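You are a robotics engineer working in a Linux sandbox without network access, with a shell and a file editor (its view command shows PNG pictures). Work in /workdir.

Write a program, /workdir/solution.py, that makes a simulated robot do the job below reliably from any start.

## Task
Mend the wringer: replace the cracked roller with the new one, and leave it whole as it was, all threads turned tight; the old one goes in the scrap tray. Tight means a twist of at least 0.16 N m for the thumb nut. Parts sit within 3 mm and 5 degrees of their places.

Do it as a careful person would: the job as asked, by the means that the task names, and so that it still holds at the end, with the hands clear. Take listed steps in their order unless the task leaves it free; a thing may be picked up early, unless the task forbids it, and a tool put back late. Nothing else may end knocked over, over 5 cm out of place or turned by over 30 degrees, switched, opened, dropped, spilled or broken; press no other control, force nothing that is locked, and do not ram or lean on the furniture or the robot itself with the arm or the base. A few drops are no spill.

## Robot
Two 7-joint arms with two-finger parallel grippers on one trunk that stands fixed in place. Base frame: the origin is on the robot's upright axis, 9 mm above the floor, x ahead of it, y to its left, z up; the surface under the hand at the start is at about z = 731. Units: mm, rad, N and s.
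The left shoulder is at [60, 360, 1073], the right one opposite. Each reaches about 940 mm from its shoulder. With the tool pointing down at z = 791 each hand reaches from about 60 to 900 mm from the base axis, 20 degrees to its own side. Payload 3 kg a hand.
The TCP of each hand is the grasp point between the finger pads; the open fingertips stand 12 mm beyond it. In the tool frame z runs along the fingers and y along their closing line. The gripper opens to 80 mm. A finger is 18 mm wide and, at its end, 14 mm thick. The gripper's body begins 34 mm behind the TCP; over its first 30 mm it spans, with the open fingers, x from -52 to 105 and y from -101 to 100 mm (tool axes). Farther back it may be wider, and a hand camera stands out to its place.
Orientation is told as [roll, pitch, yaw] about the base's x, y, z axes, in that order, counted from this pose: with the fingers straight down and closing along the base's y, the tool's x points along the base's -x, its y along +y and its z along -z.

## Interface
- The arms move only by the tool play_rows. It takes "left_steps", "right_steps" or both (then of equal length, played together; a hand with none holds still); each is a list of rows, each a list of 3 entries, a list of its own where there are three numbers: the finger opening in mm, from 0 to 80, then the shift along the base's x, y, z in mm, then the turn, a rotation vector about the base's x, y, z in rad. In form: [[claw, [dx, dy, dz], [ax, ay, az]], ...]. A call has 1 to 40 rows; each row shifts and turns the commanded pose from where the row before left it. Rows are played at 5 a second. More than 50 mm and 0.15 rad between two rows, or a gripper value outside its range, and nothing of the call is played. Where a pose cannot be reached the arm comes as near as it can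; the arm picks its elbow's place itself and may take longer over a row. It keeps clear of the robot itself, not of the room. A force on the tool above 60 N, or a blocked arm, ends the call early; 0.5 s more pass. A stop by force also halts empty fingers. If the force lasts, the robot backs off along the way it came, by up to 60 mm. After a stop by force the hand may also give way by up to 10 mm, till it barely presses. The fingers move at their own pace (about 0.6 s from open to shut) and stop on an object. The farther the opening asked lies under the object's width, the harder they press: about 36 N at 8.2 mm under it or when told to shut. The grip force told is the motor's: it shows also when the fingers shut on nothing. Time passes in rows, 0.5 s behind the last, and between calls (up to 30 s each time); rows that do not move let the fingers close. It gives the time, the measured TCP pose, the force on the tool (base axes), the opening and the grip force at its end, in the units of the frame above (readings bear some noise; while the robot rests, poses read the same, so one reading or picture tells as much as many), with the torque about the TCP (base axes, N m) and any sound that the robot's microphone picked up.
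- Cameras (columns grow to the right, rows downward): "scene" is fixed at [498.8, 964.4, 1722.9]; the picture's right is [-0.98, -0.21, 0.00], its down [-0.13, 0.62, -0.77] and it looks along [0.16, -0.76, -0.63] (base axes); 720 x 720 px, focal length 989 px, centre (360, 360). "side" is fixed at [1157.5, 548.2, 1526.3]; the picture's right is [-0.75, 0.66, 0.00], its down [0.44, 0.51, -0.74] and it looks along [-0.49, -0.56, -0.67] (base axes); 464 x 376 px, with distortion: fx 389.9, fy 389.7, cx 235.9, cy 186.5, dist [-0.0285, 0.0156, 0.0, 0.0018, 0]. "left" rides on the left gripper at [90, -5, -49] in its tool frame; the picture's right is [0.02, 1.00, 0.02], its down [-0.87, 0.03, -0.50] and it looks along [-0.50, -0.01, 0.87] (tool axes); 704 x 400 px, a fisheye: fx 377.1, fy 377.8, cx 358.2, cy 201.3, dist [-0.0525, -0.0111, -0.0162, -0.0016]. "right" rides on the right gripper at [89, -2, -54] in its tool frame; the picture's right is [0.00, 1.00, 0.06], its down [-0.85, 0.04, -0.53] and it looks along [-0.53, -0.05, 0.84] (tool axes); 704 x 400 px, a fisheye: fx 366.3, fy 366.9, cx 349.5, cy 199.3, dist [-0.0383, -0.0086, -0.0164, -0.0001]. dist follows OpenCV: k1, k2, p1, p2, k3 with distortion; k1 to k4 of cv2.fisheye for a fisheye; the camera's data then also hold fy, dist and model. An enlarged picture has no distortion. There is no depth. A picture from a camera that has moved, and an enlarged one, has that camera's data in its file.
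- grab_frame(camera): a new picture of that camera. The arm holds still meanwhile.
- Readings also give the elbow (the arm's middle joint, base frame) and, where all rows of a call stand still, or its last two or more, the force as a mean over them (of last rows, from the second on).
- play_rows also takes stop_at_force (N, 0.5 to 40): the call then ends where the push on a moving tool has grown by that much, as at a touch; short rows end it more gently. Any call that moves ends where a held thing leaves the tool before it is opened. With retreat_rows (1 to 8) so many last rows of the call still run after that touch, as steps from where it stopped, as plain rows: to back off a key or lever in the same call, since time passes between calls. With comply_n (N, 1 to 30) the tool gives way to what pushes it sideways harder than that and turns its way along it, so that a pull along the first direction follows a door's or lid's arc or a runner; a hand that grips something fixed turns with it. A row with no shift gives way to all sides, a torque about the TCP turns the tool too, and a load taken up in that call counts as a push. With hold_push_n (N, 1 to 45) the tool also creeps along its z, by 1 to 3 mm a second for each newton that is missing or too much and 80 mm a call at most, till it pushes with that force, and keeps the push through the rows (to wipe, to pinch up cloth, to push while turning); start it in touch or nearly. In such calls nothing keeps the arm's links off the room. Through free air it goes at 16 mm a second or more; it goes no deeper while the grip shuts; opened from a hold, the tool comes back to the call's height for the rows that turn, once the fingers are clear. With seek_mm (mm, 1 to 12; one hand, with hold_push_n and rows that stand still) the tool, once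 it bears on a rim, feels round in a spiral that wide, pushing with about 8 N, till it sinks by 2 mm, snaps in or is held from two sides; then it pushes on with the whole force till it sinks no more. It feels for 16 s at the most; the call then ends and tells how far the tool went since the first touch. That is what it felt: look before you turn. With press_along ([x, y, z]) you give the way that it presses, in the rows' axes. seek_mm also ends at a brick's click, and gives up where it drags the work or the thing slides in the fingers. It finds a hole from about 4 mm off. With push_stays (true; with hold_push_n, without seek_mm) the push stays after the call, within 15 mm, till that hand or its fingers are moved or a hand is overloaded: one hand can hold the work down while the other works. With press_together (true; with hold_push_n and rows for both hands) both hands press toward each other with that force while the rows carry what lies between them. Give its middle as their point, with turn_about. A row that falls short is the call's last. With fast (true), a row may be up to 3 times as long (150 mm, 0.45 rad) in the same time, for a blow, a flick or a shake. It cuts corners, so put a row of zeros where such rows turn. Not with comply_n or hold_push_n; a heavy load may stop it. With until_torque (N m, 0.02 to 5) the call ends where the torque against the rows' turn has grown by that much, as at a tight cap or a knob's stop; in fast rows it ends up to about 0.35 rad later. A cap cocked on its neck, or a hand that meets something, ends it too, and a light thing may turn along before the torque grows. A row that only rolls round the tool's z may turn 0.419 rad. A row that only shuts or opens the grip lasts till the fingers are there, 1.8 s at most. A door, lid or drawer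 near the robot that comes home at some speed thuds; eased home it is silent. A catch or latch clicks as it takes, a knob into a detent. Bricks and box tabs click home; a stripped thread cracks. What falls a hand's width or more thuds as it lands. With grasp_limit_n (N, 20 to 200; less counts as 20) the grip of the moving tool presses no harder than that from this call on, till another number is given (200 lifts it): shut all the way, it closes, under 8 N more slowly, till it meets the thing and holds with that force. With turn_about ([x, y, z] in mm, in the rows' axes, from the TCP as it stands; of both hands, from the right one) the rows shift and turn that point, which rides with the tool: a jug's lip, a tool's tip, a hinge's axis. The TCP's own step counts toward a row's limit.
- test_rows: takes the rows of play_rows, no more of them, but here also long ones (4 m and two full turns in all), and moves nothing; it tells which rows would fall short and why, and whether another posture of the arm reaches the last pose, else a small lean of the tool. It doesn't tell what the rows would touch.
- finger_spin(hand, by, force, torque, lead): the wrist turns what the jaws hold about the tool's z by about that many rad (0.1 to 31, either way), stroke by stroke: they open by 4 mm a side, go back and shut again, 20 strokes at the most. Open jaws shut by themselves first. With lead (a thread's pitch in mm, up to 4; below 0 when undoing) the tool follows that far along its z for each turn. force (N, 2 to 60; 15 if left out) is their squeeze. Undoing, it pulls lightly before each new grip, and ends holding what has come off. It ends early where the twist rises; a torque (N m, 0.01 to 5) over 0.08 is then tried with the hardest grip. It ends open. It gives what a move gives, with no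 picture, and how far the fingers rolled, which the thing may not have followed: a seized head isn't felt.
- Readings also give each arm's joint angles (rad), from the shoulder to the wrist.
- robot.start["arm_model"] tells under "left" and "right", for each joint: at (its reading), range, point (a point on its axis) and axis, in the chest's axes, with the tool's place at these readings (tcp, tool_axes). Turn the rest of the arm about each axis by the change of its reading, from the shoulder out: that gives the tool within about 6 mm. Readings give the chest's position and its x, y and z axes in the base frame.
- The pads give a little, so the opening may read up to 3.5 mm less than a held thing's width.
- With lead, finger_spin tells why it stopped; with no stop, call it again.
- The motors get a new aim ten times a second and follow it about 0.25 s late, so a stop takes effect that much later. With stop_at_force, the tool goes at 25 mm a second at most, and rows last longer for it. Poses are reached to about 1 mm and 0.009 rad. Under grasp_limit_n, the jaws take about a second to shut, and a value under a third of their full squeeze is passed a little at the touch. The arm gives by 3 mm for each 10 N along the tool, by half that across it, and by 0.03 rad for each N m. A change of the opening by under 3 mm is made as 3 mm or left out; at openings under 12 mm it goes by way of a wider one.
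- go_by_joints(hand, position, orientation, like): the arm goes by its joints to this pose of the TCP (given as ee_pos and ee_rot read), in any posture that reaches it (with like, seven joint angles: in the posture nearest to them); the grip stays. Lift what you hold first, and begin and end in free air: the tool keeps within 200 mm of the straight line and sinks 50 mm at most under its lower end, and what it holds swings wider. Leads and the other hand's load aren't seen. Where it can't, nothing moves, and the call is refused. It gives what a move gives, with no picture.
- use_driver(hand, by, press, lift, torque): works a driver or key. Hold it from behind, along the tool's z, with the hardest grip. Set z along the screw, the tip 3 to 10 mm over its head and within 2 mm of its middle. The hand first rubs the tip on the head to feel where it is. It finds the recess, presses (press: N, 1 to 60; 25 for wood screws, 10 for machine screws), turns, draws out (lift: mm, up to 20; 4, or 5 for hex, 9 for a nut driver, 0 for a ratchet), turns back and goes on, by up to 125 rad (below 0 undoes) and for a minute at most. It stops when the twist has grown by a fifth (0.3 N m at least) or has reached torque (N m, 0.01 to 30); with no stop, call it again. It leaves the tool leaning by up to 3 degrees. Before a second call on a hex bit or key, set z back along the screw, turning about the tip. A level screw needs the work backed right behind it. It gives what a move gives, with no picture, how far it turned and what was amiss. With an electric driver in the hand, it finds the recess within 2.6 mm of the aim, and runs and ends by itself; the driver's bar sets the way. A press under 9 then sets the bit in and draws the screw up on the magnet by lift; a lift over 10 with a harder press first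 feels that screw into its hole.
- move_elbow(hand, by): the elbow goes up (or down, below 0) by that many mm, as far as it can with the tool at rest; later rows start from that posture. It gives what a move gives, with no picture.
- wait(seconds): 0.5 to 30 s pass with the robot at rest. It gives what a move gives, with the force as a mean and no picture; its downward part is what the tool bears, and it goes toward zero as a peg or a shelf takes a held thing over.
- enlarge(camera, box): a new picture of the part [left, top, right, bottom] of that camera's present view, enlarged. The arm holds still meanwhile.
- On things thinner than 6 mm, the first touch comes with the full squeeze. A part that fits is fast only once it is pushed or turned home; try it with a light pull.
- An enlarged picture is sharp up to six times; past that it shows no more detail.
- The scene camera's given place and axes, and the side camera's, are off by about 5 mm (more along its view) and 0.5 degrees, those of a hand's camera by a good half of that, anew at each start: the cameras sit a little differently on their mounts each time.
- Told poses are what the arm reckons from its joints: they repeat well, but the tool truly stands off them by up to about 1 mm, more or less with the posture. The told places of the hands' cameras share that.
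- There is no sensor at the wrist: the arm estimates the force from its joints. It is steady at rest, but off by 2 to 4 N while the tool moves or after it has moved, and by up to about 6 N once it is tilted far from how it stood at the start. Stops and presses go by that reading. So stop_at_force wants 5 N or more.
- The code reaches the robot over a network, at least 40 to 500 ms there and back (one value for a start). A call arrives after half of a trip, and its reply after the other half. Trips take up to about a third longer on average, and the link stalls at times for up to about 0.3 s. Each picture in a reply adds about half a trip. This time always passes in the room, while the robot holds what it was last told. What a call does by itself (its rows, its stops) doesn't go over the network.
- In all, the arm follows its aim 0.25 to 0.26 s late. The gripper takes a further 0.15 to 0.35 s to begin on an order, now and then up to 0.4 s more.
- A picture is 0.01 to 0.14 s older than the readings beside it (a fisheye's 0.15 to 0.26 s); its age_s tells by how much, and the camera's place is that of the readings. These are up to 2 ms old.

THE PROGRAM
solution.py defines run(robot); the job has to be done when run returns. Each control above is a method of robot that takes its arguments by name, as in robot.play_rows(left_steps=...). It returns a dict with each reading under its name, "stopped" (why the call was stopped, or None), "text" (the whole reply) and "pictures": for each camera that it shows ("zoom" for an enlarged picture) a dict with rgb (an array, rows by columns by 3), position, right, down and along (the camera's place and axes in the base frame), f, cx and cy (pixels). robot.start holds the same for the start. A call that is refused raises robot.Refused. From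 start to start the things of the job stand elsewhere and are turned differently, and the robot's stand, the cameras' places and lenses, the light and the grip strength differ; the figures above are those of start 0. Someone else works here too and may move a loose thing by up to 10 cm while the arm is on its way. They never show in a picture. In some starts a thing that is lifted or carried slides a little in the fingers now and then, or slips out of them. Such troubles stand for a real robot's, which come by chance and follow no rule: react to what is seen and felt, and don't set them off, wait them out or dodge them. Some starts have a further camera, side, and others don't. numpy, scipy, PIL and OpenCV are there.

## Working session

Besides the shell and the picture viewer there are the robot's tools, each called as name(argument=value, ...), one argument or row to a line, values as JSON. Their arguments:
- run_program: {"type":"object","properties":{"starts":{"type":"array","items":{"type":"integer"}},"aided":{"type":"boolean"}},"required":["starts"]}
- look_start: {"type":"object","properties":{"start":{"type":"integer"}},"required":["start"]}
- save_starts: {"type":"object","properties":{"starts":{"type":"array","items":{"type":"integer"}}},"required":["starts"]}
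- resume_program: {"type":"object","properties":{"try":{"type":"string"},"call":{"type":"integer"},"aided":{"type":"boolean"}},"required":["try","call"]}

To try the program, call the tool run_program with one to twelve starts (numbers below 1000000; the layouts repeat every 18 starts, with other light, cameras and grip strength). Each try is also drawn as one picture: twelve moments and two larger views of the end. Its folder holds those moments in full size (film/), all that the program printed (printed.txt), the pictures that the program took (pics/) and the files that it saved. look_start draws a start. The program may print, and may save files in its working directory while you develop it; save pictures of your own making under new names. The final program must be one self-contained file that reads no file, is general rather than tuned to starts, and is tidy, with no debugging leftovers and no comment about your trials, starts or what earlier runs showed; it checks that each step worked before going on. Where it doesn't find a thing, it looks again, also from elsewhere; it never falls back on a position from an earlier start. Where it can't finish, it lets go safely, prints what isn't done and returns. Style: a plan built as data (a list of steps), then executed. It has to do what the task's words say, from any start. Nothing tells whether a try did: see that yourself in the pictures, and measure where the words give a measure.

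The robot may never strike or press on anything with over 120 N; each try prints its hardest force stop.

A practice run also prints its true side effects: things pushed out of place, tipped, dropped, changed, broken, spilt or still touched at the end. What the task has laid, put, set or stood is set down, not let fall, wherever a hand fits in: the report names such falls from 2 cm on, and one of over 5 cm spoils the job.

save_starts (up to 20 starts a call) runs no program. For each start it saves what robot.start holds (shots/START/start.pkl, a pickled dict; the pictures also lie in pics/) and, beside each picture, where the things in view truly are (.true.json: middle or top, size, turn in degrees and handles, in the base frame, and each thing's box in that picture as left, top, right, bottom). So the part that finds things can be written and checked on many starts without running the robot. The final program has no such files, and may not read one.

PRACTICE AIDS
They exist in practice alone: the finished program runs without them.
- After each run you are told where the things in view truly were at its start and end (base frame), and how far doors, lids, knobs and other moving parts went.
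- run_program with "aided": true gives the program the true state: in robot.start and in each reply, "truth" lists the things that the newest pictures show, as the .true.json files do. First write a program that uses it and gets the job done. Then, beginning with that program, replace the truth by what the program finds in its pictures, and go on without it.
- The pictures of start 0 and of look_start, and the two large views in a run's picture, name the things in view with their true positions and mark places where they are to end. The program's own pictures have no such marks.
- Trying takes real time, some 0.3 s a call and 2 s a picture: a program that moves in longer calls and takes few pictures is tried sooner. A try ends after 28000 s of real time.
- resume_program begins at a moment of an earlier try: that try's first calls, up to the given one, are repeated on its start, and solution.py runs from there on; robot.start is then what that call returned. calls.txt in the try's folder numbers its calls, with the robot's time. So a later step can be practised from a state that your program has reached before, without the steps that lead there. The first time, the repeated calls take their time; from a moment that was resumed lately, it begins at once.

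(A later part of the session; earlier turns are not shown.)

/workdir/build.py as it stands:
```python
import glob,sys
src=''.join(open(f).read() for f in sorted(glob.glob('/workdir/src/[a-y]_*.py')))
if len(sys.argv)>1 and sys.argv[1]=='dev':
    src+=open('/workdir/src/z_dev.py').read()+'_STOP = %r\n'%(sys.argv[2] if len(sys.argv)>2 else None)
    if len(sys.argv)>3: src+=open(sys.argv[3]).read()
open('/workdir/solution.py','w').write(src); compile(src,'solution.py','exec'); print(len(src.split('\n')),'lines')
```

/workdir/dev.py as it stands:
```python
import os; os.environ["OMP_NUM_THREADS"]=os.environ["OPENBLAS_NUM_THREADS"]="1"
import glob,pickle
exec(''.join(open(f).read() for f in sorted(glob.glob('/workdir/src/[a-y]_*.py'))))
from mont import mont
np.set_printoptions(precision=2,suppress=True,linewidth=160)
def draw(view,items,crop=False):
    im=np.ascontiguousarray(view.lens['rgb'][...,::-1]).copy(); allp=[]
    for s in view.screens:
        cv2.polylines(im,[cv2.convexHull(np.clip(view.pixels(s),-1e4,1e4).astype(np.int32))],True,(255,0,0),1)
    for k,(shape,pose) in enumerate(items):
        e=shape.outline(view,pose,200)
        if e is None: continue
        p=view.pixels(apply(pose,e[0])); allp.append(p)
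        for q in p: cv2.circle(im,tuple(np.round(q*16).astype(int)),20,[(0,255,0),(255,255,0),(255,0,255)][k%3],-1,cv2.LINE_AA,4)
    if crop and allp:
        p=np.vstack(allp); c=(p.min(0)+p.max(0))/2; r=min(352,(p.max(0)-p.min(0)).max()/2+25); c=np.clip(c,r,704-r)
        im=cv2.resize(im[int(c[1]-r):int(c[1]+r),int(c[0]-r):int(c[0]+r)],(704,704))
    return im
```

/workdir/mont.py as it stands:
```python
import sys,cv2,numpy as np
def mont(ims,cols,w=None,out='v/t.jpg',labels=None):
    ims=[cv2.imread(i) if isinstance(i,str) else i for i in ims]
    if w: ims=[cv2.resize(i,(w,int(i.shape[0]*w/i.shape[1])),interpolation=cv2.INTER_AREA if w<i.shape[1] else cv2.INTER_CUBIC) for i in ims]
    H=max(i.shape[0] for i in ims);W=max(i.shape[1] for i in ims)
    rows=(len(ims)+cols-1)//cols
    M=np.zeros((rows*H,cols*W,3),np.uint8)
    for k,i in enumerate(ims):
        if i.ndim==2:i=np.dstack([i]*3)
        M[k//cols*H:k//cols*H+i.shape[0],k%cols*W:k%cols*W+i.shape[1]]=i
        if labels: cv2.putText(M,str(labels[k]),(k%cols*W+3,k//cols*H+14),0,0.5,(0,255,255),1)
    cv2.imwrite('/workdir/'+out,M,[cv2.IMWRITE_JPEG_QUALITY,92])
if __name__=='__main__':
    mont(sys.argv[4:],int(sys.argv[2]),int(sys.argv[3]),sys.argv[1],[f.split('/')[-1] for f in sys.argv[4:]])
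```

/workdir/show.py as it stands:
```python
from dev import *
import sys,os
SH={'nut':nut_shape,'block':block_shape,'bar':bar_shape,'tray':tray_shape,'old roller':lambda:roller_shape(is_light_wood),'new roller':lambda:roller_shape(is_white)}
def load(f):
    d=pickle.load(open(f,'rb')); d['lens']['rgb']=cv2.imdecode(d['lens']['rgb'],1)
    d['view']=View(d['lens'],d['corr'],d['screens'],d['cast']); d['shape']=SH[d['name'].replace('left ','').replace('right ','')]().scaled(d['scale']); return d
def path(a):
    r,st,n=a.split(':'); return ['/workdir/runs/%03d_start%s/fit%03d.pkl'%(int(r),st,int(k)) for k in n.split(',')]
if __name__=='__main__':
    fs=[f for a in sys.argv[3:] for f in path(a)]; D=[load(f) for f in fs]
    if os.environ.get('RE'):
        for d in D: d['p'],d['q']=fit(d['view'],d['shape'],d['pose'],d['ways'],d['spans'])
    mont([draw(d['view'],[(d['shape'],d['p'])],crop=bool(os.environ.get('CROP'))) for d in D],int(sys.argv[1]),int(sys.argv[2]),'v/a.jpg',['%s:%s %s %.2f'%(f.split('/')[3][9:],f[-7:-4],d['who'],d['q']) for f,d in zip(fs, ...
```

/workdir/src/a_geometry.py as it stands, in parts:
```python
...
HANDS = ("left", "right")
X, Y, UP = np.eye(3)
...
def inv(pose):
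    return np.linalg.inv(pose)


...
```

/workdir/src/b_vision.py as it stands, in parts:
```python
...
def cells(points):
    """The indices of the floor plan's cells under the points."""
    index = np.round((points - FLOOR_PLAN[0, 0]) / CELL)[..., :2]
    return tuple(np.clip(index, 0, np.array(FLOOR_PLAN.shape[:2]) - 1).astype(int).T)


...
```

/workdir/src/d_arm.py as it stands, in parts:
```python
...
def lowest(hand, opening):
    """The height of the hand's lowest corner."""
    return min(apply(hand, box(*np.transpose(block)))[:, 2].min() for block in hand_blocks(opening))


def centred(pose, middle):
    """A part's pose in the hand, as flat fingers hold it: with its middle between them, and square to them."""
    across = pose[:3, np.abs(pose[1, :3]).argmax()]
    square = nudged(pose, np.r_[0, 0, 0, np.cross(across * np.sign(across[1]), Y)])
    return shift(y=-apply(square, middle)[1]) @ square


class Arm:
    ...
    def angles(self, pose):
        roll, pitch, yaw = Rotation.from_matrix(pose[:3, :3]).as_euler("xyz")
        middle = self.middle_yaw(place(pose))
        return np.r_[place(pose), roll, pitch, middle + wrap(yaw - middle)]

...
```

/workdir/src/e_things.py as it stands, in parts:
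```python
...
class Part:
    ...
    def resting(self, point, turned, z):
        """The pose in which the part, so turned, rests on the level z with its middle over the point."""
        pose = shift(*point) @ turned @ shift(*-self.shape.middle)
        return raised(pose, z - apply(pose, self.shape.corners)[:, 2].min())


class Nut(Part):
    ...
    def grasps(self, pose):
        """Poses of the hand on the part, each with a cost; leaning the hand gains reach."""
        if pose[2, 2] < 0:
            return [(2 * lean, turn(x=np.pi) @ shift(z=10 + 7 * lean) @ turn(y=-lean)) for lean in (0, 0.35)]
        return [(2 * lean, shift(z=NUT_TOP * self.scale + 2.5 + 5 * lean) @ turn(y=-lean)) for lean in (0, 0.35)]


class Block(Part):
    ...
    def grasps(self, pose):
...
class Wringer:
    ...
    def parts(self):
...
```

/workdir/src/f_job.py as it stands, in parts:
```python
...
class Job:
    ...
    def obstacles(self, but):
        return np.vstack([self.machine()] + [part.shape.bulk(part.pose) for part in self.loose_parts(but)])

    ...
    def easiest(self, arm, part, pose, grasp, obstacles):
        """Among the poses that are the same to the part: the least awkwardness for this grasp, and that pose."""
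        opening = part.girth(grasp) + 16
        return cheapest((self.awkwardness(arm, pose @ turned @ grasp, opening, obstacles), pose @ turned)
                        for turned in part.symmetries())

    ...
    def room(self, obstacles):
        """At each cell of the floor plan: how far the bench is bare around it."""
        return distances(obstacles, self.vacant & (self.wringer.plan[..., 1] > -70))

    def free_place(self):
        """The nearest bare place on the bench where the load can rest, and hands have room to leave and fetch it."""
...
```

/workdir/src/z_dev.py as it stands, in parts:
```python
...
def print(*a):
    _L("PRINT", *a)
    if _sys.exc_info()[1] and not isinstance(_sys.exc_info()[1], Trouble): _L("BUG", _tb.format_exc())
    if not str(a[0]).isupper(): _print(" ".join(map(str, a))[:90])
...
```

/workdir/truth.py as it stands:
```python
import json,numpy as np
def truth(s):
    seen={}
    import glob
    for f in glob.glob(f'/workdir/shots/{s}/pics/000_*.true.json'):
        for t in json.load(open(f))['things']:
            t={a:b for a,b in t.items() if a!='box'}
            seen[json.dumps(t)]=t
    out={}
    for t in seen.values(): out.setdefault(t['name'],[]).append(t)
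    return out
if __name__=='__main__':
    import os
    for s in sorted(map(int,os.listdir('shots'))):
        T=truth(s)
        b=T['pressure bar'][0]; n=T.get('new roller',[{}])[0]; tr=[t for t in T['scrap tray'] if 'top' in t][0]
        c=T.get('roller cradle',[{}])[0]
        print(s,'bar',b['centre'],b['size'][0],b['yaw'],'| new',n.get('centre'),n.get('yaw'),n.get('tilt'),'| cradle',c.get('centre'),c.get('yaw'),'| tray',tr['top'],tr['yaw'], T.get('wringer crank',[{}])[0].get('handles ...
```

```bash
cd /workdir && python show.py 2 600 025:115:25,28 && cat src/b_vision.py | sed -n 1,300p
```

```text
# ---------------------------------------------------------------- pictures

COARSE = 2.5
CELL = 5.0
UNSEEN = 0.2        # how likely a cell that is out of view has the colour sought
FLOOR_PLAN = np.moveaxis(np.mgrid[0:1250:CELL, -1100:1100:CELL, 0:1][..., 0], 0, 2)


def cells(points):
    """The indices of the floor plan's cells under the points."""
    index = np.round((points - FLOOR_PLAN[0, 0]) / CELL)[..., :2]
    return tuple(np.clip(index, 0, np.array(FLOOR_PLAN.shape[:2]) - 1).astype(int).T)


def distances(points, bare=True):
    """At each cell of the floor plan: how far it is from the points, and from the cells that are not bare."""
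    free = np.ones(FLOOR_PLAN.shape[:2], np.uint8) * bare
    free[cells(points)] = 0
    return CELL * cv2.distanceTransform(free, cv2.DIST_L2, 5).clip(0, 1000)


def camera_pose(picture):
    axes = np.column_stack([picture["right"], picture["down"], picture["along"]])
    pose = shift(*picture["position"])
    pose[:3, :3] = Rotation.from_matrix(axes).as_matrix()
    return pose


def to_pixels(lens, points):
    """Pixels of points that are given in the camera's axes."""
    side = np.maximum(norm(points[..., :2]), 1e-9)
    if lens.get("model") == "fisheye":
        angle = np.arctan2(side, points[..., 2])
        bent = angle * np.polyval([*lens["dist"][::-1], 1.0], np.minimum(angle, 1.2) ** 2)
    else:
        bent = side / np.maximum(points[..., 2], 0.02 * side)
        if "dist" in lens:
            bent = bent * np.polyval([lens["dist"][1], lens["dist"][0], 1.0], np.minimum(bent, 1.0) ** 2)
    focal = [lens["f"], lens.get("fy", lens["f"])]
    return points[..., :2] * (bent / side)[..., None] * focal + [lens["cx"], lens["cy"]]


def sample(image, pixels):
    """Values of an image at a table of pixels."""
    return cv2.remap(image, pixels.astype(np.float32), None, cv2.INTER_LINEAR, borderMode=cv2.BORDER_REPLICATE)


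def ramp(values, zero, one):
    return np.clip((values - zero) / (one - zero), 0, 1).astype(np.float32)


def within(corners, pixels, margin=0.0):
    """Which pixels lie in the convex hull of the corners, grown by the margin."""
    hull = cv2.convexHull(corners.astype(np.float32))[:, 0].astype(float)
    sides = np.roll(hull, -1, 0) - hull
    outward = sides[:, ::-1] * [1, -1] / np.maximum(norm(sides), 1e-9)[:, None]
    return (pixels @ outward.T - (hull * outward).sum(1)).max(-1) < margin


class View:
    """A picture with its camera. Its tones are log brightness, redness and yellowness, against the bench's."""

    def __init__(self, picture, correction=np.eye(4), screens=(), cast=None):
        self.lens = picture
        self.told = camera_pose(picture)
        self.pose = self.told @ correction
        self.screens = list(screens)
        smooth = cv2.GaussianBlur(np.asarray(picture["rgb"], np.float32), (0, 0), 1.0)
        red, green, blue = np.moveaxis(np.log(smooth + 10), 2, 0)
        tones = np.dstack([(red + green) / 2, 2 * (red - green), 1.5 * (green - blue)])
        usual = np.median(tones[::4, ::4], axis=(0, 1))
        self.cast = usual[1:] if cast is None else cast
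        self.tones = tones - np.float32([usual[0], *self.cast])
        self.size = np.array(tones.shape[1::-1])

    def pixels(self, points):
        return to_pixels(self.lens, apply(inv(self.pose), points))

    def shows(self, pixels, margin=4):
        """Which pixels are in the picture and not behind a screen such as a finger."""
        seen = ((pixels > margin) & (pixels < self.size - 1 - margin)).all(-1)
        for screen in self.screens:
            seen &= ~within(self.pixels(screen), pixels)
        return seen

    def from_above(self, measure, z):
        """A measure of the tones at each cell of the floor plan, on the level z; NaN where it is not seen."""
        pixels = self.pixels(FLOOR_PLAN + z * UP)
        return np.where(self.shows(pixels), sample(measure(self.tones), pixels), np.nan)


def footprint_match(plan, length, width, yaw):
    """At each cell: how well an oblong there is filled, and its surroundings are not."""
    cells = np.arange(-(length // CELL // 2) - 6, length // CELL // 2 + 7) * CELL
    local = apply(turn(z=-yaw), np.stack(np.meshgrid(cells, cells, [0], indexing="ij"), -1)[:, :, 0])
    outside = (np.abs(local[..., :2]) - [length / 2, width / 2]).max(-1)
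    core, rim = outside < 0, (outside > 4) & (outside < 20)
    return cv2.filter2D(plan, -1, core / core.sum() - 0.7 * rim / rim.sum(), borderType=cv2.BORDER_CONSTANT)


def likely_places(views, layers, count=1, allowed=True):
    """Scores and level poses of the best places for a stack of oblongs (tint, level, length, width)."""
    plans = []
    for tint, z, *_ in layers:
        maps = np.ma.masked_invalid([view.from_above(tint, z) for view in views])
        plans.append(maps.mean(0).filled(UNSEEN).astype(np.float32))
    yaws = np.arange(0, np.pi, 20 / layers[0][2])
    scores = np.array([np.mean([footprint_match(plan, *layer[2:], yaw) for plan, layer in zip(plans, layers)], 0)
                       for yaw in yaws])
    best, places = scores.max(0) * allowed, []
    for _ in range(count):
        cell = np.unravel_index(best.argmax(), best.shape)
        places.append((best[cell], shift(*FLOOR_PLAN[cell]) @ turn(z=yaws[scores[:, cell[0], cell[1]].argmax()])))
        best[norm(FLOOR_PLAN - FLOOR_PLAN[cell]) < 20 + layers[0][2] / 4] = -1
    return places


class Shape:
    """Convex solids, the flat marks on them (loop and the way it faces) and a test of their colour."""

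    def __init__(self, solids, marks, tint, tolerance=0.3):
        self.solids, self.marks, self.tint, self.tolerance = solids, marks, tint, tolerance
        self.corners = np.vstack(solids)
        self.low, self.high = self.corners.min(0), self.corners.max(0)
        self.middle = (self.low + self.high) / 2

    def scaled(self, by):
        marks = [(mark * by, way) for mark, way in self.marks]
        return Shape([solid * by for solid in self.solids], marks, self.tint, self.tolerance)

    def likeness(self, view):
        return 0.2 + 0.8 * self.tint(view.tones)

    def bulk(self, pose, margin=0.0):
        return apply(pose, cloud(self.low - margin, self.high + margin))

    def outline(self, view, pose, count):
        """Points on the visible edges, and beside each a point 1 mm farther out, in the shape's axes."""
        eye = inv(pose) @ view.pose
        hulls = [view.pixels(apply(pose, solid)) for solid in self.solids]
        marks = [m for m, way in self.marks if (place(eye) - m[0]) @ way > 0.15 * norm(place(eye) - m[0])]
        points, outward, weights = [np.zeros((0, 3))], [np.zeros((0, 2))], [np.zeros(0)]
        for number, corners in enumerate([*self.solids, *marks]):
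            flat = view.pixels(apply(pose, corners)).astype(np.float32)
            loop = corners[cv2.convexHull(flat, returnPoints=False)[:, 0]]
            loop = np.vstack([loop, loop[:1]])
            along = np.r_[0, np.cumsum(norm(np.diff(loop, axis=0)))]
            stations = np.linspace(0, along[-1], int(np.clip(2 * along[-1], 60, 900)))
            dense = np.column_stack([np.interp(stations, along, loop[:, k]) for k in range(3)])
            pixels = view.pixels(apply(pose, dense))
            sides = np.diff(pixels, axis=0)
            keep = view.shows(pixels[:-1]) & (norm(sides) > 1e-6)
            if number < len(hulls):
                for other in hulls[:number] + hulls[number + 1:]:
                    keep &= ~within(other, pixels[:-1], 1.0)
            points.append(dense[:-1][keep])
            outward.append(sides[keep][:, ::-1] * [1, -1] / norm(sides[keep])[:, None])
            weights.append(norm(sides[keep]))
        points, outward, weights = np.vstack(points), np.vstack(outward), np.cumsum(np.concatenate(weights))
        if len(points) < 12:
            return None
        chosen = np.searchsorted(weights, (np.arange(count) + 0.5) / count * weights[-1])
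        return points[chosen], points[chosen] + outward[chosen] @ eye[:3, :2].T


def freedoms(shifts=(), turns=(), lever=(0, 0, 0)):
    """The steps that a fit may take: shifts along some directions, and turns about others at the end of a lever."""
    return np.array([[*d, 0, 0, 0] for d in shifts] + [[*np.cross(d, lever), *d] for d in turns], float)


def contrast(view, likeness, edge, pose, steps, slack):
    """For each step from the pose: how well the outline parts the shape's colour from another."""
    spins = Rotation.from_rotvec(steps[:, 3:]).as_matrix() @ pose[:3, :3]
    origins = (place(pose) + steps[:, :3])[:, None]
    reach = slack * (edge[1] - edge[0])
    inner = view.pixels((edge[0] - reach) @ spins.transpose(0, 2, 1) + origins)
    outer = view.pixels((edge[0] + reach) @ spins.transpose(0, 2, 1) + origins)
    differs = ramp(norm(sample(view.tones, inner) - sample(view.tones, outer)), 0.04, 0.3)
    alike = sample(likeness, inner) * (1 - 0.5 * sample(likeness, outer))
    return (alike * differs * ((inner > 0) & (inner < view.size)).all(-1)).mean(1)


def lattice(counts):
    return np.array(list(itertools.product(*[range(-n, n + 1) for n in counts])), float)


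def sensitivity(view, edge, pose, ways):
    """How far each outline point seems to move outward, in mm, for a unit step along each way."""
    pixels = view.pixels(apply(pose, edge[0]))
    normals = view.pixels(apply(pose, edge[1])) - pixels
    normals /= norm(normals)[:, None] ** 2
    return np.column_stack([((view.pixels(apply(nudged(pose, 1e-3 * way), edge[0])) - pixels) * normals).sum(1)
                            for way in ways]) * 1e3


def rough_poses(view, shape, pose, ways, count):
    """The best few poses, well apart, on a grid of steps of up to one along each way."""
    edge = shape.outline(view, pose, 80)
    if edge is None:
        return []
    moves = sensitivity(view, edge, pose, ways) / COARSE
    counts = np.clip(np.ceil(1.6 * np.sqrt((moves ** 2).mean(0)) - 0.4), 0, 16).astype(int)
    while np.prod(2 * counts + 1) > 20000:
        counts[counts.argmax()] -= 1
    grid = lattice(counts) / np.maximum(counts, 1)
    merit = contrast(view, shape.likeness(view), edge, pose, grid @ ways, COARSE) - 0.01 * norm(grid)
    poses = []
    while len(poses) < count and merit.max() > 0:
        best = grid[merit.argmax()]
        poses.append(nudged(pose, best @ ways))
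        merit[(((grid - best) @ moves.T) ** 2).mean(1) < 1] = 0
    return poses


def narrow_down(view, shape, pose, ways, slacks):
    """Go on to the best pose of ever finer grids."""
    likeness = shape.likeness(view)
    edge = shape.outline(view, pose, 120)
    for slack in slacks if edge else ():
        moves = sensitivity(view, edge, pose, ways) / slack
        values, axes = np.linalg.eigh(moves.T @ moves / len(moves) / 0.5 ** 2 + 25 * np.eye(len(ways)))
        grid = lattice([4 if len(ways) < 4 else 2] * len(ways)) @ (axes / np.sqrt(values)).T
        merit = contrast(view, likeness, edge, pose, grid @ ways, slack) - 0.01 * norm(grid)
        pose = nudged(pose, grid[merit.argmax()] @ ways)
    return pose


def match_edges(view, shape, pose, slack):
    """Outline points, how many mm outside each the nearest sharp edge lies, and where there is one."""
    edge = shape.outline(view, pose, 160)
    if edge is None:
        return None
    pixels = view.pixels(apply(pose, edge[0]))
    normals = view.pixels(apply(pose, edge[1])) - pixels
    per_mm = norm(normals)[:, None]
    normals /= per_mm
    reach = np.maximum(slack * per_mm, 2.5)
    offsets = np.arange(-np.ceil(reach.max()) - 14, np.ceil(reach.max()) + 15)
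    across = pixels[:, None] + offsets[:, None] * normals[:, None]
    profile = np.mean([sample(view.tones, across + aside * normals[:, None, ::-1] * [1, -1])
                       for aside in (-4, -2, 0, 2, 4)], 0)
    slope = norm(profile[:, 2:] - profile[:, :-2])
    before, middle, after = slope[:, :-2], slope[:, 1:-1], slope[:, 2:]
    offsets = offsets[2:-2]
    grain = np.quantile(slope, 0.3, axis=1)[:, None]
    peaks = (middle >= before) & (middle > after) & (middle > 0.02 + 2.5 * grain) & (np.abs(offsets) <= reach)
    merit = peaks * np.sqrt(np.minimum(middle, 0.5)) * (1 - 0.5 * np.abs(offsets) / reach)
    best = np.arange(len(pixels)), merit.argmax(1)
    bend = np.maximum(2 * middle[best] - before[best] - after[best], 1e-6)
    found = offsets[best[1]] + np.clip((after[best] - before[best]) / (2 * bend), -0.5, 0.5)
    return edge, found / per_mm[:, 0], peaks[best]


def refine(view, shape, pose, ways, slacks):
    """Draw the outline onto the edges.

    Gives the pose, the share of the edges that bear out its least sure way, and a coarse step along that way.
    """
    stiffness = np.diag(np.where(norm(ways[:, 3:]) > 0, 20, 0.2))
    for slack in slacks:
        matches = match_edges(view, shape, pose, slack)
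        if matches is None:
            return pose, 0.0, np.zeros(6)
        edge, misses, found = matches
        slopes = sensitivity(view, edge, pose, ways)
        step = np.zeros(len(ways))
        for _ in range(5):
            weighted = slopes.T * found / (1 + ((misses - slopes @ step) / (0.3 * slack)) ** 2)
            step = np.linalg.solve(weighted @ slopes + stiffness ** 2, weighted @ misses)
        pose = nudged(pose, step @ ways)
    agree = np.r_[found & (np.abs(misses - slopes @ step) < 0.8 * slack), np.ones(len(ways), bool)]
    moves, sizes = np.linalg.qr(np.vstack([slopes, 5 * stiffness]))
    shares, axes = np.linalg.eigh(moves[agree].T @ moves[agree])
    return pose, shares[0], np.linalg.solve(sizes, axes[:, 0]) @ ways * COARSE / np.abs(moves @ axes[:, 0]).max()


def fit(view, shape, pose, ways, spans):
    """The pose of the shape within the spans of the given one, and how sure that is, from 0 to 1."""
    fine = max(shape.tolerance, 1.6 * norm(place(pose) - place(view.pose)) / view.lens["f"])
    spanned = ways * np.array(spans, float)[:, None]

    def finish(start):
        near, share, doubt = refine(view, shape, start, ways, fine * np.array([2.5, 2.0, 1.6]))
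        edge = shape.outline(view, near, 120)
        if edge is None:
            return 0.0, pose, doubt
        parted, = contrast(view, shape.likeness(view), edge, near, np.zeros((1, 6)), 2 * fine)
        strayed = np.abs(gap(pose, near) @ np.linalg.pinv(spanned)).max()
        return float(share * np.sqrt(parted) / (1 + (0.6 * strayed) ** 4)), near, doubt

    starts = [narrow_down(view, shape, rough, spanned, np.geomspace(COARSE, fine, 5)[1:])
              for rough in rough_poses(view, shape, pose, spanned, 4)]
    best = surest(map(finish, [refine(view, shape, pose, ways, [COARSE, 0.6 * COARSE])[0], *starts]))
    if best[0] < 0.5:
        best = surest([best] + [finish(nudged(best[1], by * best[2])) for by in (-2.4, -1.6, -0.8, 0.8, 1.6, 2.4)])
    return best[1], best[0]
```

View /workdir/v/a.jpg

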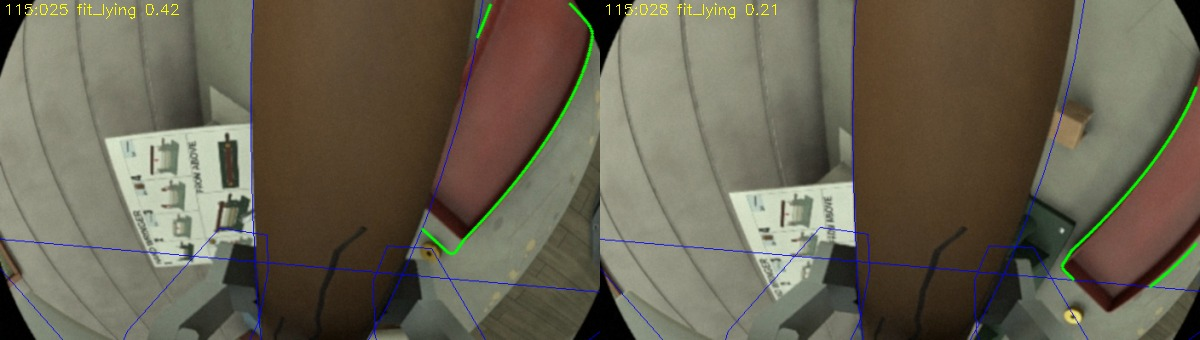

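```bash
cd /workdir && awk '/STEP remove left block/{f=1} f' runs/025_start116/dev.txt | grep "^FIT" | awk '{q=$0; sub(/.*q=/,"",q); if (q+0>0.3 || $3=="check_grip") print}' | cut -c1-170 | head -30; cat t7.py; cat res.py
```

```text
FIT 22 check_grip left block q=0.40 d=[ 1.23  0.45 -1.22] [-0. -0.  0.] at [792.79 -29.86 892.18]  0.7s
FIT 23 check_grip left block q=0.79 d=[ 1.11 -0.72 -6.29] [ 0.   -0.59  0.  ] at [655.39   6.43 803.09]  0.4s
FIT 30 fit_lying left block q=0.32 d=[ 0.    0.48 -4.46] [ 2.1  0.  -0. ] at [700.61 -26.91 749.44]  0.6s
FIT 35 fit_lying left block q=0.34 d=[ 0.46  0.   -4.04] [ 0.   -1.84 -0.  ] at [700.89 -27.23 749.44]  0.6s
FIT 67 fit_lying left block q=0.38 d=[ 0.   -3.35 -2.71] [12.23  0.   -0.  ] at [700.95 -28.13 749.44]  0.7s
FIT 68 fit_lying left block q=0.47 d=[-3.35  0.   -2.73] [  0.   -11.65  -0.  ] at [700.93 -28.12 749.44]  0.6s
FIT 96 fit_lying left block q=0.32 d=[ 4.7  -4.51  0.  ] [  0.     0.   -15.73] at [693.11 -31.89 774.82]  0.7s
FIT 98 fit_lying left block q=0.33 d=[-4.76  4.47  0.  ] [  0.     0.   -15.72] at [693.11 -31.81 774.82]  0.7s
FIT 101 fit_lying left block q=0.32 d=[ 0.   -1.61 -1.97] [11.93  0.   -0.  ] at [682.22 -10.25 749.44]  0.7s
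FIT 103 fit_lying left block q=0.47 d=[ 0.   -4.02 -2.25] [11.44  0.   -0.  ] at [700.53 -30.89 749.44]  0.6s
FIT 104 fit_lying left block q=0.63 d=[-4.42  0.   -1.99] [  0.   -12.19  -0.  ] at [700.51 -31.37 749.44]  0.5s
FIT 106 fit_lying left block q=0.31 d=[-1.73  0.   -1.92] [  0.   -13.57  -0.  ] at [682.25 -10.13 749.44]  0.6s
FIT 108 fit_lying left block q=0.31 d=[ 3.17  0.   -4.19] [0.   0.68 0.  ] at [700.13 -26.13 749.44]  0.6s
FIT 109 check_grip left block q=0.44 d=[-0.08 -0.94 -1.28] [0. 0. 0.] at [699.38 -25.4  748.5 ]  0.7s
FIT 110 check_grip left block q=0.43 d=[ 5.56  0.63 -0.19] [  0.     0.   -11.55] at [703.9  -21.77 783.43]  0.7s
FIT 111 check_grip left block q=0.46 d=[-0.08  0.59  0.28] [ 0.    0.   -0.45] at [698.98 -24.76 784.26]  0.6s
FIT 112 check_grip left block q=0.46 d=[0.08 0.78 0.07] [ 0.    0.   -0.83] at [699.25 -26.13 784.26]  0.6s
FIT 113 check_grip left block q=0.45 d=[0.08 0.81 0.38] [ 0.   0.  -0.8] at [699.46 -25.56 784.19]  0.6s
FIT 114 check_grip left block q=0.46 d=[0.27 1.51 0.31] [ 0.    0.   -1.51] at [699.45 -25.78 785.07]  0.6s
FIT 115 check_grip left block q=0.44 d=[ 0.16  0.31 -0.05] [ 0.    0.   -1.39] at [698.26 -25.15 783.52]  0.6s
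FIT 116 check_grip left block q=0.37 d=[ 0.35 -2.   -0.45] [ 0.    0.   -2.76] at [698.98 -25.95 781.8 ]  0.7s
from dev import *
from truth import truth
import time
class R: Refused=ValueError
for s in range(18):
    R.start=pickle.load(open(f'shots/{s}/start.pkl','rb')); T=truth(s)
    b=T['pressure bar'][0]; k=b['size'][0]/340; W=shift(*b['centre'])@shift(z=-177*k)@turn(z=np.radians(b['yaw']+180))
    t=time.time(); j=Job(R); j.arms[0].gauged=j.arms[1].gauged=True; j.adopt(Wringer(W,k)); P=j.parts
    n=T['new roller'][0]; P['new roller'].pose=shift(*n['centre'])@turn(z=np.radians(n['yaw']))
    n=T['scrap tray'][0]; P['tray'].pose=at_height(shift(*n.get('centre',n.get('top',n.get('top_centre'))))@turn(z=np.radians(n['yaw'])),W[2,3])
    fl=P['tray'].pose@shift(z=23); j.assign(P['old roller'],fl)
    out=[]
    for p in P.values():
        if p.name=='new roller':
            p.arm,p.grasp,direct=j.choose_grasp(p,p.seat); out.append('%d pick%.1f'%(direct,j.easiest(p.arm,p,p.pose,p.grasp,j.obstacles(p))[0]))
        if p.name=='old roller': out.append('tray%.1f'%j.easiest(p.arm,p,fl,p.grasp,j.wringer.bulk)[0])
        if p.arm:
            c,pose=j.easiest(p.arm,p,p.seat,p.grasp,j.wringer.bulk); a=p.arm.angles(pose@p.grasp)
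            out.append('%s %s%s %.1f|'%(p.name[:1]+p.name.split()[-1][:1],p.arm.name[0].upper(),' %+.0f'%p.grasp[0,3]*bool(p.end)+' %.2f'%(a[3] if 'roller' in p.name else a[4]),c))
    print(s,*out,'%.0fs'%(time.time()-t))
"""res.py statefile 'first step' [stop-title [body.py]] -> builds solution.py for resume_program"""
import sys,pickle,base64,zlib,os,subprocess
raw=open(sys.argv[1],'rb').read(); print('call',pickle.loads(raw)['call'])
body=open(sys.argv[4]).read() if len(sys.argv)>4 else 'def _body(job): pass\n'
open('/tmp/extra.py','w').write('_BLOB = %r\n%sdef _run(robot):\n    job = _restore(robot, _BLOB); _body(job); _go_on(job, %r)\n'%(base64.b64encode(zlib.compress(raw)).decode(),body,sys.argv[2]))
subprocess.run(['python','/workdir/build.py','dev',sys.argv[3] if len(sys.argv)>3 else 'none','/tmp/extra.py'])
```

```bash
cd /workdir && python show.py 4 380 025:116:104,108,109,110
```

```text
(no output)
```

View /workdir/v/a.jpg

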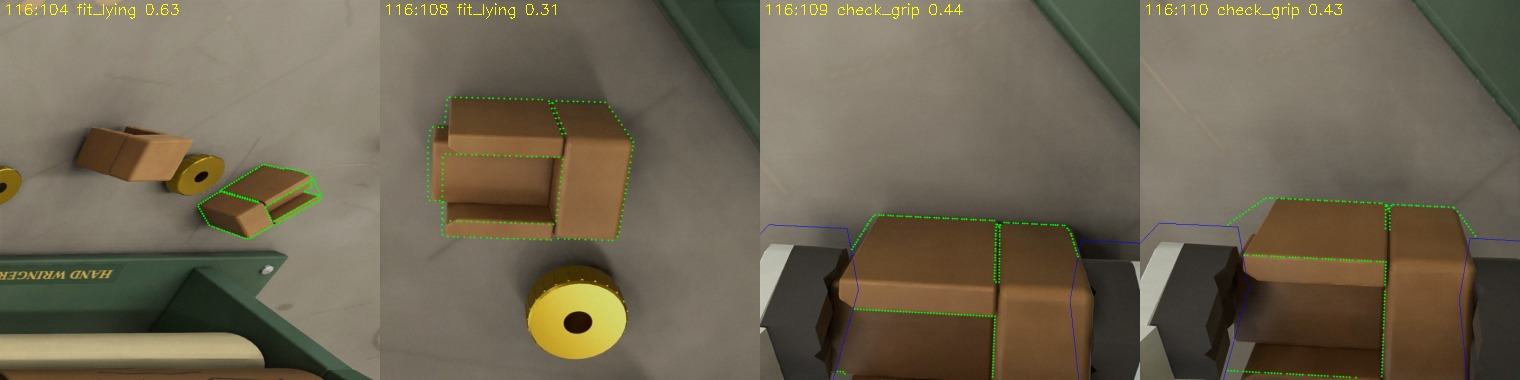

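```bash
cd /workdir && cat src/c_parts.py; cat dev.py; sed -n 1,131p src/a_geometry.py
```

```text
# ---------------------------------------------------------------- the wringer's design
# Sizes at scale 1. The wringer's axes: x along the rollers, y toward the robot, z up from the bench.

STUD_X, STUD_TOP, POST_TOP = 152.0, 200.0, 150.0
BLOCK_X = 120.0
ROLLER_Z, BLOCK_Z, BAR_Z, NUT_Z = 115.5, 161.5, 177.0, 193.5
NUT_TOP = 4.5
THREAD_PITCH, THREAD_TURNS = 1.25, 7.3
BASE_LENGTH, BASE_WIDTH, BASE_HEIGHT = 364.0, 108.0, 9.0
TRAY_LENGTH, TRAY_WIDTH, TRAY_HEIGHT, TRAY_WALL = 310.0, 100.0, 30.0, 4.0
ROUGH_SCALE, ROUGH_BENCH = 0.96, 738.0


def is_brass(tones):
    return np.maximum(ramp(tones[..., 2], 0.2, 0.7), 0.5 * ramp(tones[..., 0], 0.3, 0.6))


def is_dark_wood(tones):
    return ramp(tones[..., 1], 0.3, 0.65)


def is_light_wood(tones):
    return ramp(tones[..., 1] + tones[..., 2], 0.15, 0.45) * ramp(tones[..., 1] - tones[..., 2], 1.0, 0.7)


def is_white(tones):
    return ramp(tones[..., 0], 0.0, 0.3) * ramp(norm(tones[..., 1:]), 0.5, 0.25)


def is_red(tones):
    return ramp(tones[..., 1], 0.45, 0.8) * ramp(tones[..., 1] - tones[..., 2], 0.2, 0.5)


def is_green(tones):
    return ramp(tones[..., 1], -0.15, -0.35) * ramp(tones[..., 0], 0.0, -0.3)


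def is_bench(tones):
    tones = cv2.medianBlur(tones, 5)
    return ramp(norm(tones[..., 1:]), 0.2, 0.1) * ramp(np.abs(tones[..., 0] + 0.1), 0.5, 0.4)


def nut_shape():
    """Its origin is the middle of the knurled head; a boss hangs below."""
    rims = (14.2, 4.5), (4.25, 4.5), (14.2, -4.5), (7.8, -8.5), (4.25, -8.5)
    marks = [(ring(radius, z), np.sign(z) * UP) for radius, z in rims]
    return Shape([drum(15.05, -4.5, 4.5, 0.8), drum(8, -8.5, -4.5, 0.3)], marks, is_brass)


def block_shape():
    """Its origin is the middle of the head; two cheeks and the web between them hang below."""
    cheeks = [slab(5, 28, -36, -8, 1.0, 0.6) + 11.5 * s * X for s in (-1, 1)]
    joints = [(box([13.8 * s], [-12, 12], [-8.3, -7.5]), s * X) for s in (-1, 1)]
    grooves = [(box([-9, 9], [14 * s], [-36, -8]), s * Y) for s in (-1, 1)]
    solids = [slab(28, 28, -8, 8, 2.0, 1.2), *cheeks, box([-8, 8], [-5.7, 5.7], [-40, -8])]
    return Shape(solids, joints + grooves, is_light_wood)


def bar_shape():
    holes = [(ring(5.0, 7.5 * s) + x * X, s * UP) for x in (-STUD_X, STUD_X) for s in (-1, 1)]
    return Shape([slab(340, 32, -7.5, 7.5, 8, 1.2)], holes, is_dark_wood)


def roller_shape(tint):
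    drums = drum(19.9, -100, 100, 1.0), drum(9, -110.5, 110.5, 0.6), drum(6, -133, 133, 0.6)
    ends = [(apply(turn(y=np.pi / 2), ring(19.5, 99.7 * s)), s * X) for s in (-1, 1)]
    return Shape([apply(turn(y=np.pi / 2), d) for d in drums], ends, tint)


def tray_shape():
    return Shape([slab(TRAY_LENGTH, TRAY_WIDTH, 0, TRAY_HEIGHT, 8, 1.0)], [], is_red, tolerance=2.4)


def spot_wringer(views):
    """How well a green base under a wooden bar shows in the views, and its rough pose."""
    sizes = ROUGH_SCALE * np.array([[BASE_HEIGHT, BASE_LENGTH, BASE_WIDTH], [BAR_Z, 340, 40]]) + ROUGH_BENCH * X
    (score, pose), = likely_places(views, [(is_green, *sizes[0]), (is_dark_wood, *sizes[1])])
    faces_away = pose[:3, 1] @ place(pose) > 0
    return score, raised(pose, ROUGH_BENCH) @ turn(z=np.pi * faces_away)


import os; os.environ["OMP_NUM_THREADS"]=os.environ["OPENBLAS_NUM_THREADS"]="1"
import glob,pickle
exec(''.join(open(f).read() for f in sorted(glob.glob('/workdir/src/[a-y]_*.py'))))
from mont import mont
np.set_printoptions(precision=2,suppress=True,linewidth=160)
def draw(view,items,crop=False):
    im=np.ascontiguousarray(view.lens['rgb'][...,::-1]).copy(); allp=[]
    for s in view.screens:
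        cv2.polylines(im,[cv2.convexHull(np.clip(view.pixels(s),-1e4,1e4).astype(np.int32))],True,(255,0,0),1)
    for k,(shape,pose) in enumerate(items):
        e=shape.outline(view,pose,200)
        if e is None: continue
        p=view.pixels(apply(pose,e[0])); allp.append(p)
        for q in p: cv2.circle(im,tuple(np.round(q*16).astype(int)),20,[(0,255,0),(255,255,0),(255,0,255)][k%3],-1,cv2.LINE_AA,4)
    if crop and allp:
        p=np.vstack(allp); c=(p.min(0)+p.max(0))/2; r=min(352,(p.max(0)-p.min(0)).max()/2+25); c=np.clip(c,r,704-r)
        im=cv2.resize(im[int(c[1]-r):int(c[1]+r),int(c[0]-r):int(c[0]+r)],(704,704))
    return im
"""Mend the hand wringer: swap its cracked roller for the new one.

Every part is found by fitting its outline to pictures of the hand cameras, on the
bench before it is gripped and again in the fingers before it is fitted.
Lengths are in mm, angles in rad; poses are 4 x 4 matrices in the base frame.
"""
import contextlib
import itertools

import cv2
import numpy as np
from scipy.optimize import least_squares
from scipy.spatial.transform import Rotation

HANDS = ("left", "right")
X, Y, UP = np.eye(3)


class Trouble(Exception):
    """A step cannot be finished."""


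class Missing(Trouble):
    """A part is nowhere on the bench."""


# ---------------------------------------------------------------- poses

def shift(x=0.0, y=0.0, z=0.0):
    pose = np.eye(4)
    pose[:3, 3] = x, y, z
    return pose


def turn(x=0.0, y=0.0, z=0.0):
    pose = np.eye(4)
    pose[:3, :3] = Rotation.from_rotvec([x, y, z]).as_matrix()
    return pose


def from_angles(values):
    """The pose for x, y, z, roll, pitch and yaw."""
    return shift(*values[:3]) @ turn(z=values[5]) @ turn(y=values[4]) @ turn(x=values[3])


def inv(pose):
    return np.linalg.inv(pose)


def apply(pose, points):
    return np.asarray(points, float) @ pose[:3, :3].T + pose[:3, 3]


def place(pose):
    return pose[:3, 3].copy()


def heading(pose):
    return float(np.arctan2(pose[1, 0], pose[0, 0]))


def raised(pose, by):
    return shift(z=by) @ pose


def at_height(pose, z):
    return raised(pose, z - pose[2, 3])


def nudged(pose, step):
    """The pose shifted by step[:3] and turned about its own origin by step[3:], in base axes."""
    out = turn(*step[3:]) @ pose
    out[:3, 3] = pose[:3, 3] + step[:3]
    return out


def gap(start, end):
    """The step that nudges start into end."""
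    spin = Rotation.from_matrix(end[:3, :3] @ start[:3, :3].T).as_rotvec()
    return np.r_[end[:3, 3] - start[:3, 3], spin]


def cheapest(options):
    """The option whose first entry, its cost, is least."""
    return min(options, key=lambda option: option[0])


def surest(options):
    """The option whose first entry, its sureness, is greatest."""
    return max(options, key=lambda option: option[0])


def wrap(angle):
    return (angle + np.pi) % (2 * np.pi) - np.pi


def norm(vectors):
    return np.linalg.norm(vectors, axis=-1)


def ring(radius, z, count=48):
    angles = np.arange(count) * 2 * np.pi / count
    return np.c_[radius * np.cos(angles), radius * np.sin(angles), np.full(count, float(z))]


def drum(radius, low, high, bevel):
    """Corners of a cylinder about z with bevelled rims."""
    return np.vstack([ring(radius - bevel, low), ring(radius, low + bevel),
                      ring(radius, high - bevel), ring(radius - bevel, high)])


def box(xs, ys, zs):
    return np.array(list(itertools.product(xs, ys, zs)), float)


def cloud(low, high, pitch=12.0):
    """Points that fill the box between two corners."""
    return box(*[np.linspace(a, b, int(np.ceil((b - a) / pitch)) + 1) for a, b in zip(low, high)])


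def tube(radius, low, high, pitch=12.0):
    """Points on the wall of a cylinder about z."""
    return np.vstack([ring(radius, z, 12) for z in np.linspace(low, high, int((high - low) / pitch) + 2)])


def slab(length, width, low, high, corner, bevel):
    """Corners of a box with rounded upright edges and bevelled rims."""
    points = apply(turn(z=np.pi / 48), drum(corner, low, high, bevel))
    points[:, :2] += np.sign(points[:, :2]) * [length / 2 - corner, width / 2 - corner]
    return points
```

```bash
cd /workdir && cat > off.py <<'EOF'
"""offline job from a state file"""
from dev import *
import time
class R:
    Refused=ValueError
    @staticmethod
    def test_rows(**k): return {"text":""}
def load(path):
    s=pickle.load(open(path,'rb')); R.start=pickle.load(open('/workdir/shots/0/start.pkl','rb'))
    job=Job(R); job.wringer=Wringer(s["W"],s["k"]); job.parts=job.wringer.parts(); job.vacant=s["vacant"]; job.arm=job.arms[HANDS.index(s["arm"])]
    for a,d in zip(job.arms,s["arms"]): vars(a).update({k:v for k,v in d.items() if k!="lens"}); a.pose=a.aim
    for n,d in s["parts"].items():
        vars(job.parts[n]).update(d); job.parts[n].arm=d["arm"] and job.arms[HANDS.index(d["arm"])]
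    return job
EOF
cat > t8.py <<'EOF'
from off import *
job=load('runs/025_start116/state_remove_left_block.pkl')
f=pickle.load(open('runs/025_start116/fit109.pkl','rb'))
part=job.parts['left block']; part.seated=False; part.pose=f['p']; arm=job.arm=job.arms[1]; arm.pose=arm.aim=f['hand']
print(part.pose.round(2))
for a in job.arms:
  for cost,g in part.grasps(part.pose):
    print(a.name,cost,a.angles(part.pose@g)[3:],'%.1f'%job.easiest(a,part,part.pose,g,job.obstacles(part))[0])
job.load=part; job.held=centred(inv(arm.pose)@f['p'],part.shape.middle)
for r in part.rests: print(lowest(part.resting(UP,r,0)@inv(job.held),50))
known=job.obstacles(part); room=job.room(known)
im=np.dstack([job.vacant*100,(room>48)*200,(room>34)*120]).astype(np.uint8); im[cells(known)]=255
cv2.imwrite('v/a.jpg',cv2.resize(im[::-1,::-1],None,fx=3,fy=3,interpolation=0))
t=time.time()
try: print(job.free_place())
except Trouble as e: print(e)
print(time.time()-t)
EOF
python t8.py
```

```text
[[  0.75   0.     0.67 699.38]
 [  0.67  -0.    -0.75 -25.4 ]
 [ -0.     1.    -0.   748.5 ]
 [  0.     0.     0.     1.  ]]
left 0.2 [ 0.   -0.53 -3.98] 297.2
left 1.5 [ 0.   -0.   -3.98] 95.4
left 1.8 [ 0.   -0.45 -3.98] 258.1
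left 1.8 [ 0.    0.5  -3.98] 4.7
left 1.5 [-0.   -0.   -2.41] 27.9
left 1.8 [-0.   -0.45 -2.41] 160.0
left 1.8 [-0.    0.5  -2.42] 0.5
left 1.5 [-0.    0.   -0.84] 40.4
left 1.8 [-0.   -0.45 -0.84] 14.0
left 1.8 [-0.    0.5  -0.84] 246.3
left 1.5 [0.   0.   0.73] 17.4
left 1.8 [ 0.   -0.45  0.73] 4.8
left 1.8 [0.   0.5  0.73] 166.1
left 0 [-0.    0.88 -0.84] 412.7
right 0.2 [ 0.   -0.53  2.3 ] 291.4
right 1.5 [ 0.  -0.   2.3] 94.9
right 1.8 [ 0.   -0.45  2.3 ] 253.4
right 1.8 [0.  0.5 2.3] 4.3
right 1.5 [-0.   -0.    3.87] 28.1
right 1.8 [-0.   -0.45  3.87] 162.4
right 1.8 [-0.    0.5   3.87] 0.6
right 1.5 [-0.    0.   -0.84] 40.5
right 1.8 [-0.   -0.45 -0.84] 14.2
right 1.8 [-0.    0.5  -0.84] 241.5
right 1.5 [0.   0.   0.73] 17.3
right 1.8 [ 0.   -0.45  0.73] 4.6
right 1.8 [0.   0.5  0.73] 169.0
right 0 [-0.    0.88 -0.84] 405.8
-77.57512945579302
-57.27259612835669
4.084662307684404
there is no room on the bench for the left block
0.3443772792816162
```

View /workdir/v/a.jpg

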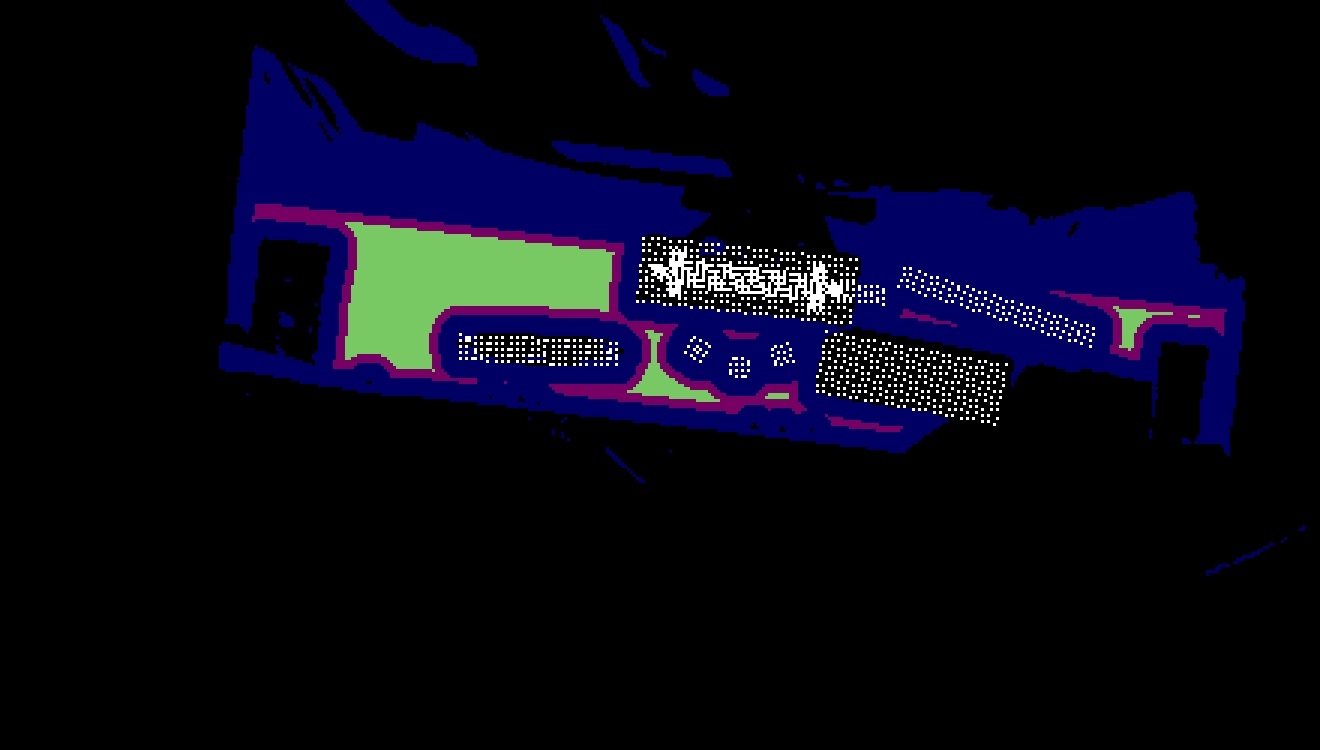

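```bash
cd /workdir && for f in runs/0{10,11,12,13,14,15,16,17,25}_*/dev.txt; do [ -f $f ] || continue; python - "$f" <<'EOF'
import sys,re
L=open(sys.argv[1]).read().split('\n'); tg=None
for i,l in enumerate(L):
    m=re.match(r' c\d+ t([\d.]+) \w \d+ jaws .* w ([\d.]+) ([\d.]+)',l)
    if m and float(m[3])>20: tg=float(m[1])
    if 'slipped' in l:
        p=[x for x in L[max(0,i-4):i] if x.startswith(' c')]
        if p:
            m=re.match(r' c\d+ t([\d.]+) \w (\d+) (\w+) (\[.*?\])',p[-1]); r=re.search(r'stopped in row (\d+)',p[-1])
            print(sys.argv[1][5:-8],l[:50],'| dt %.0f'%(float(m[1])-(tg or 0)),m[3],m[4],r and r[1],'of',m[2],'thud' in p[-1])
EOF
done; ls runs | awk -F_ '{print $1}' | uniq -c | tr '\n' ' '
```

```text
011_start12 PRINT run down left nut: it slipped out of the fin | dt 3 feel [645.7, 166.0, 772.0] 5 of 5 False
012_start0 PRINT run down left nut: it slipped out of the fin | dt 2 feel [684.2, 71.2, 767.1] 5 of 5 False
012_start11 PRINT scrap old roller: it slipped out of the fing | dt 3 feel [766.9, -110.1, 874.1] 7 of 12 False
012_start11 PRINT install left block: it slipped out of the fi | dt 58 move [614.9, 113.9, 815.9] 10 of 10 True
012_start4 PRINT remove left block: it slipped out of the fin | dt 6 move [755.8, 294.4, 836.5] 13 of 13 True
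015_start4 PRINT install new roller: it slipped out of the fi | dt 3 feel [683.3, 132.0, 799.6] 5 of 5 False
015_start4 PRINT run down left nut: it slipped out of the fin | dt 5 move [776.4, 79.0, 979.7] 9 of 9 True
015_start4 PRINT run down left nut: it slipped out of the fin | dt 4 move [774.9, 108.3, 985.6] 7 of 8 True
015_start8 PRINT remove right nut: it slipped out of the fing | dt 622 move [644.3, -195.7, 759.9] None of 3 False
015_start9 PRINT run down left nut: it slipped out of the fin | dt 4 move [654.4, 23.4, 913.6] 4 of 9 False
017_start105 PRINT install bar: it slipped out of the fingers | dt 2 feel [746.0, -544.1, 784.6] 5 of 5 False
017_start107 PRINT scrap old roller: it slipped out of the fing | dt 90 move [530.7, -407.8, 988.7] 9 of 11 True
017_start111 PRINT install new roller: it slipped out of the fi | dt 6 move [740.1, 58.4, 967.4] 8 of 16 True
025_start115 PRINT scrap old roller: it slipped out of the fing | dt 32 move [901.7, -302.3, 991.7] 8 of 11 True
025_start116 PRINT remove left block: it slipped out of the fin | dt 9 feel [654.8, 2.8, 801.6] 1 of 12 False
025_start116 PRINT stand clear: it slipped out of the fingers | dt 146 move [684.5, -19.2, 990.2] 7 of 13 True
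      1 003       1 004       1 005       1 006       1 007       1 008       1 009       4 010       4 011      10 012       1 013       2 014       6 015       1 016      12 017       8 018       1 019       1 020       1 021      10 022      12 023       1 024      12 025      10 912 
```

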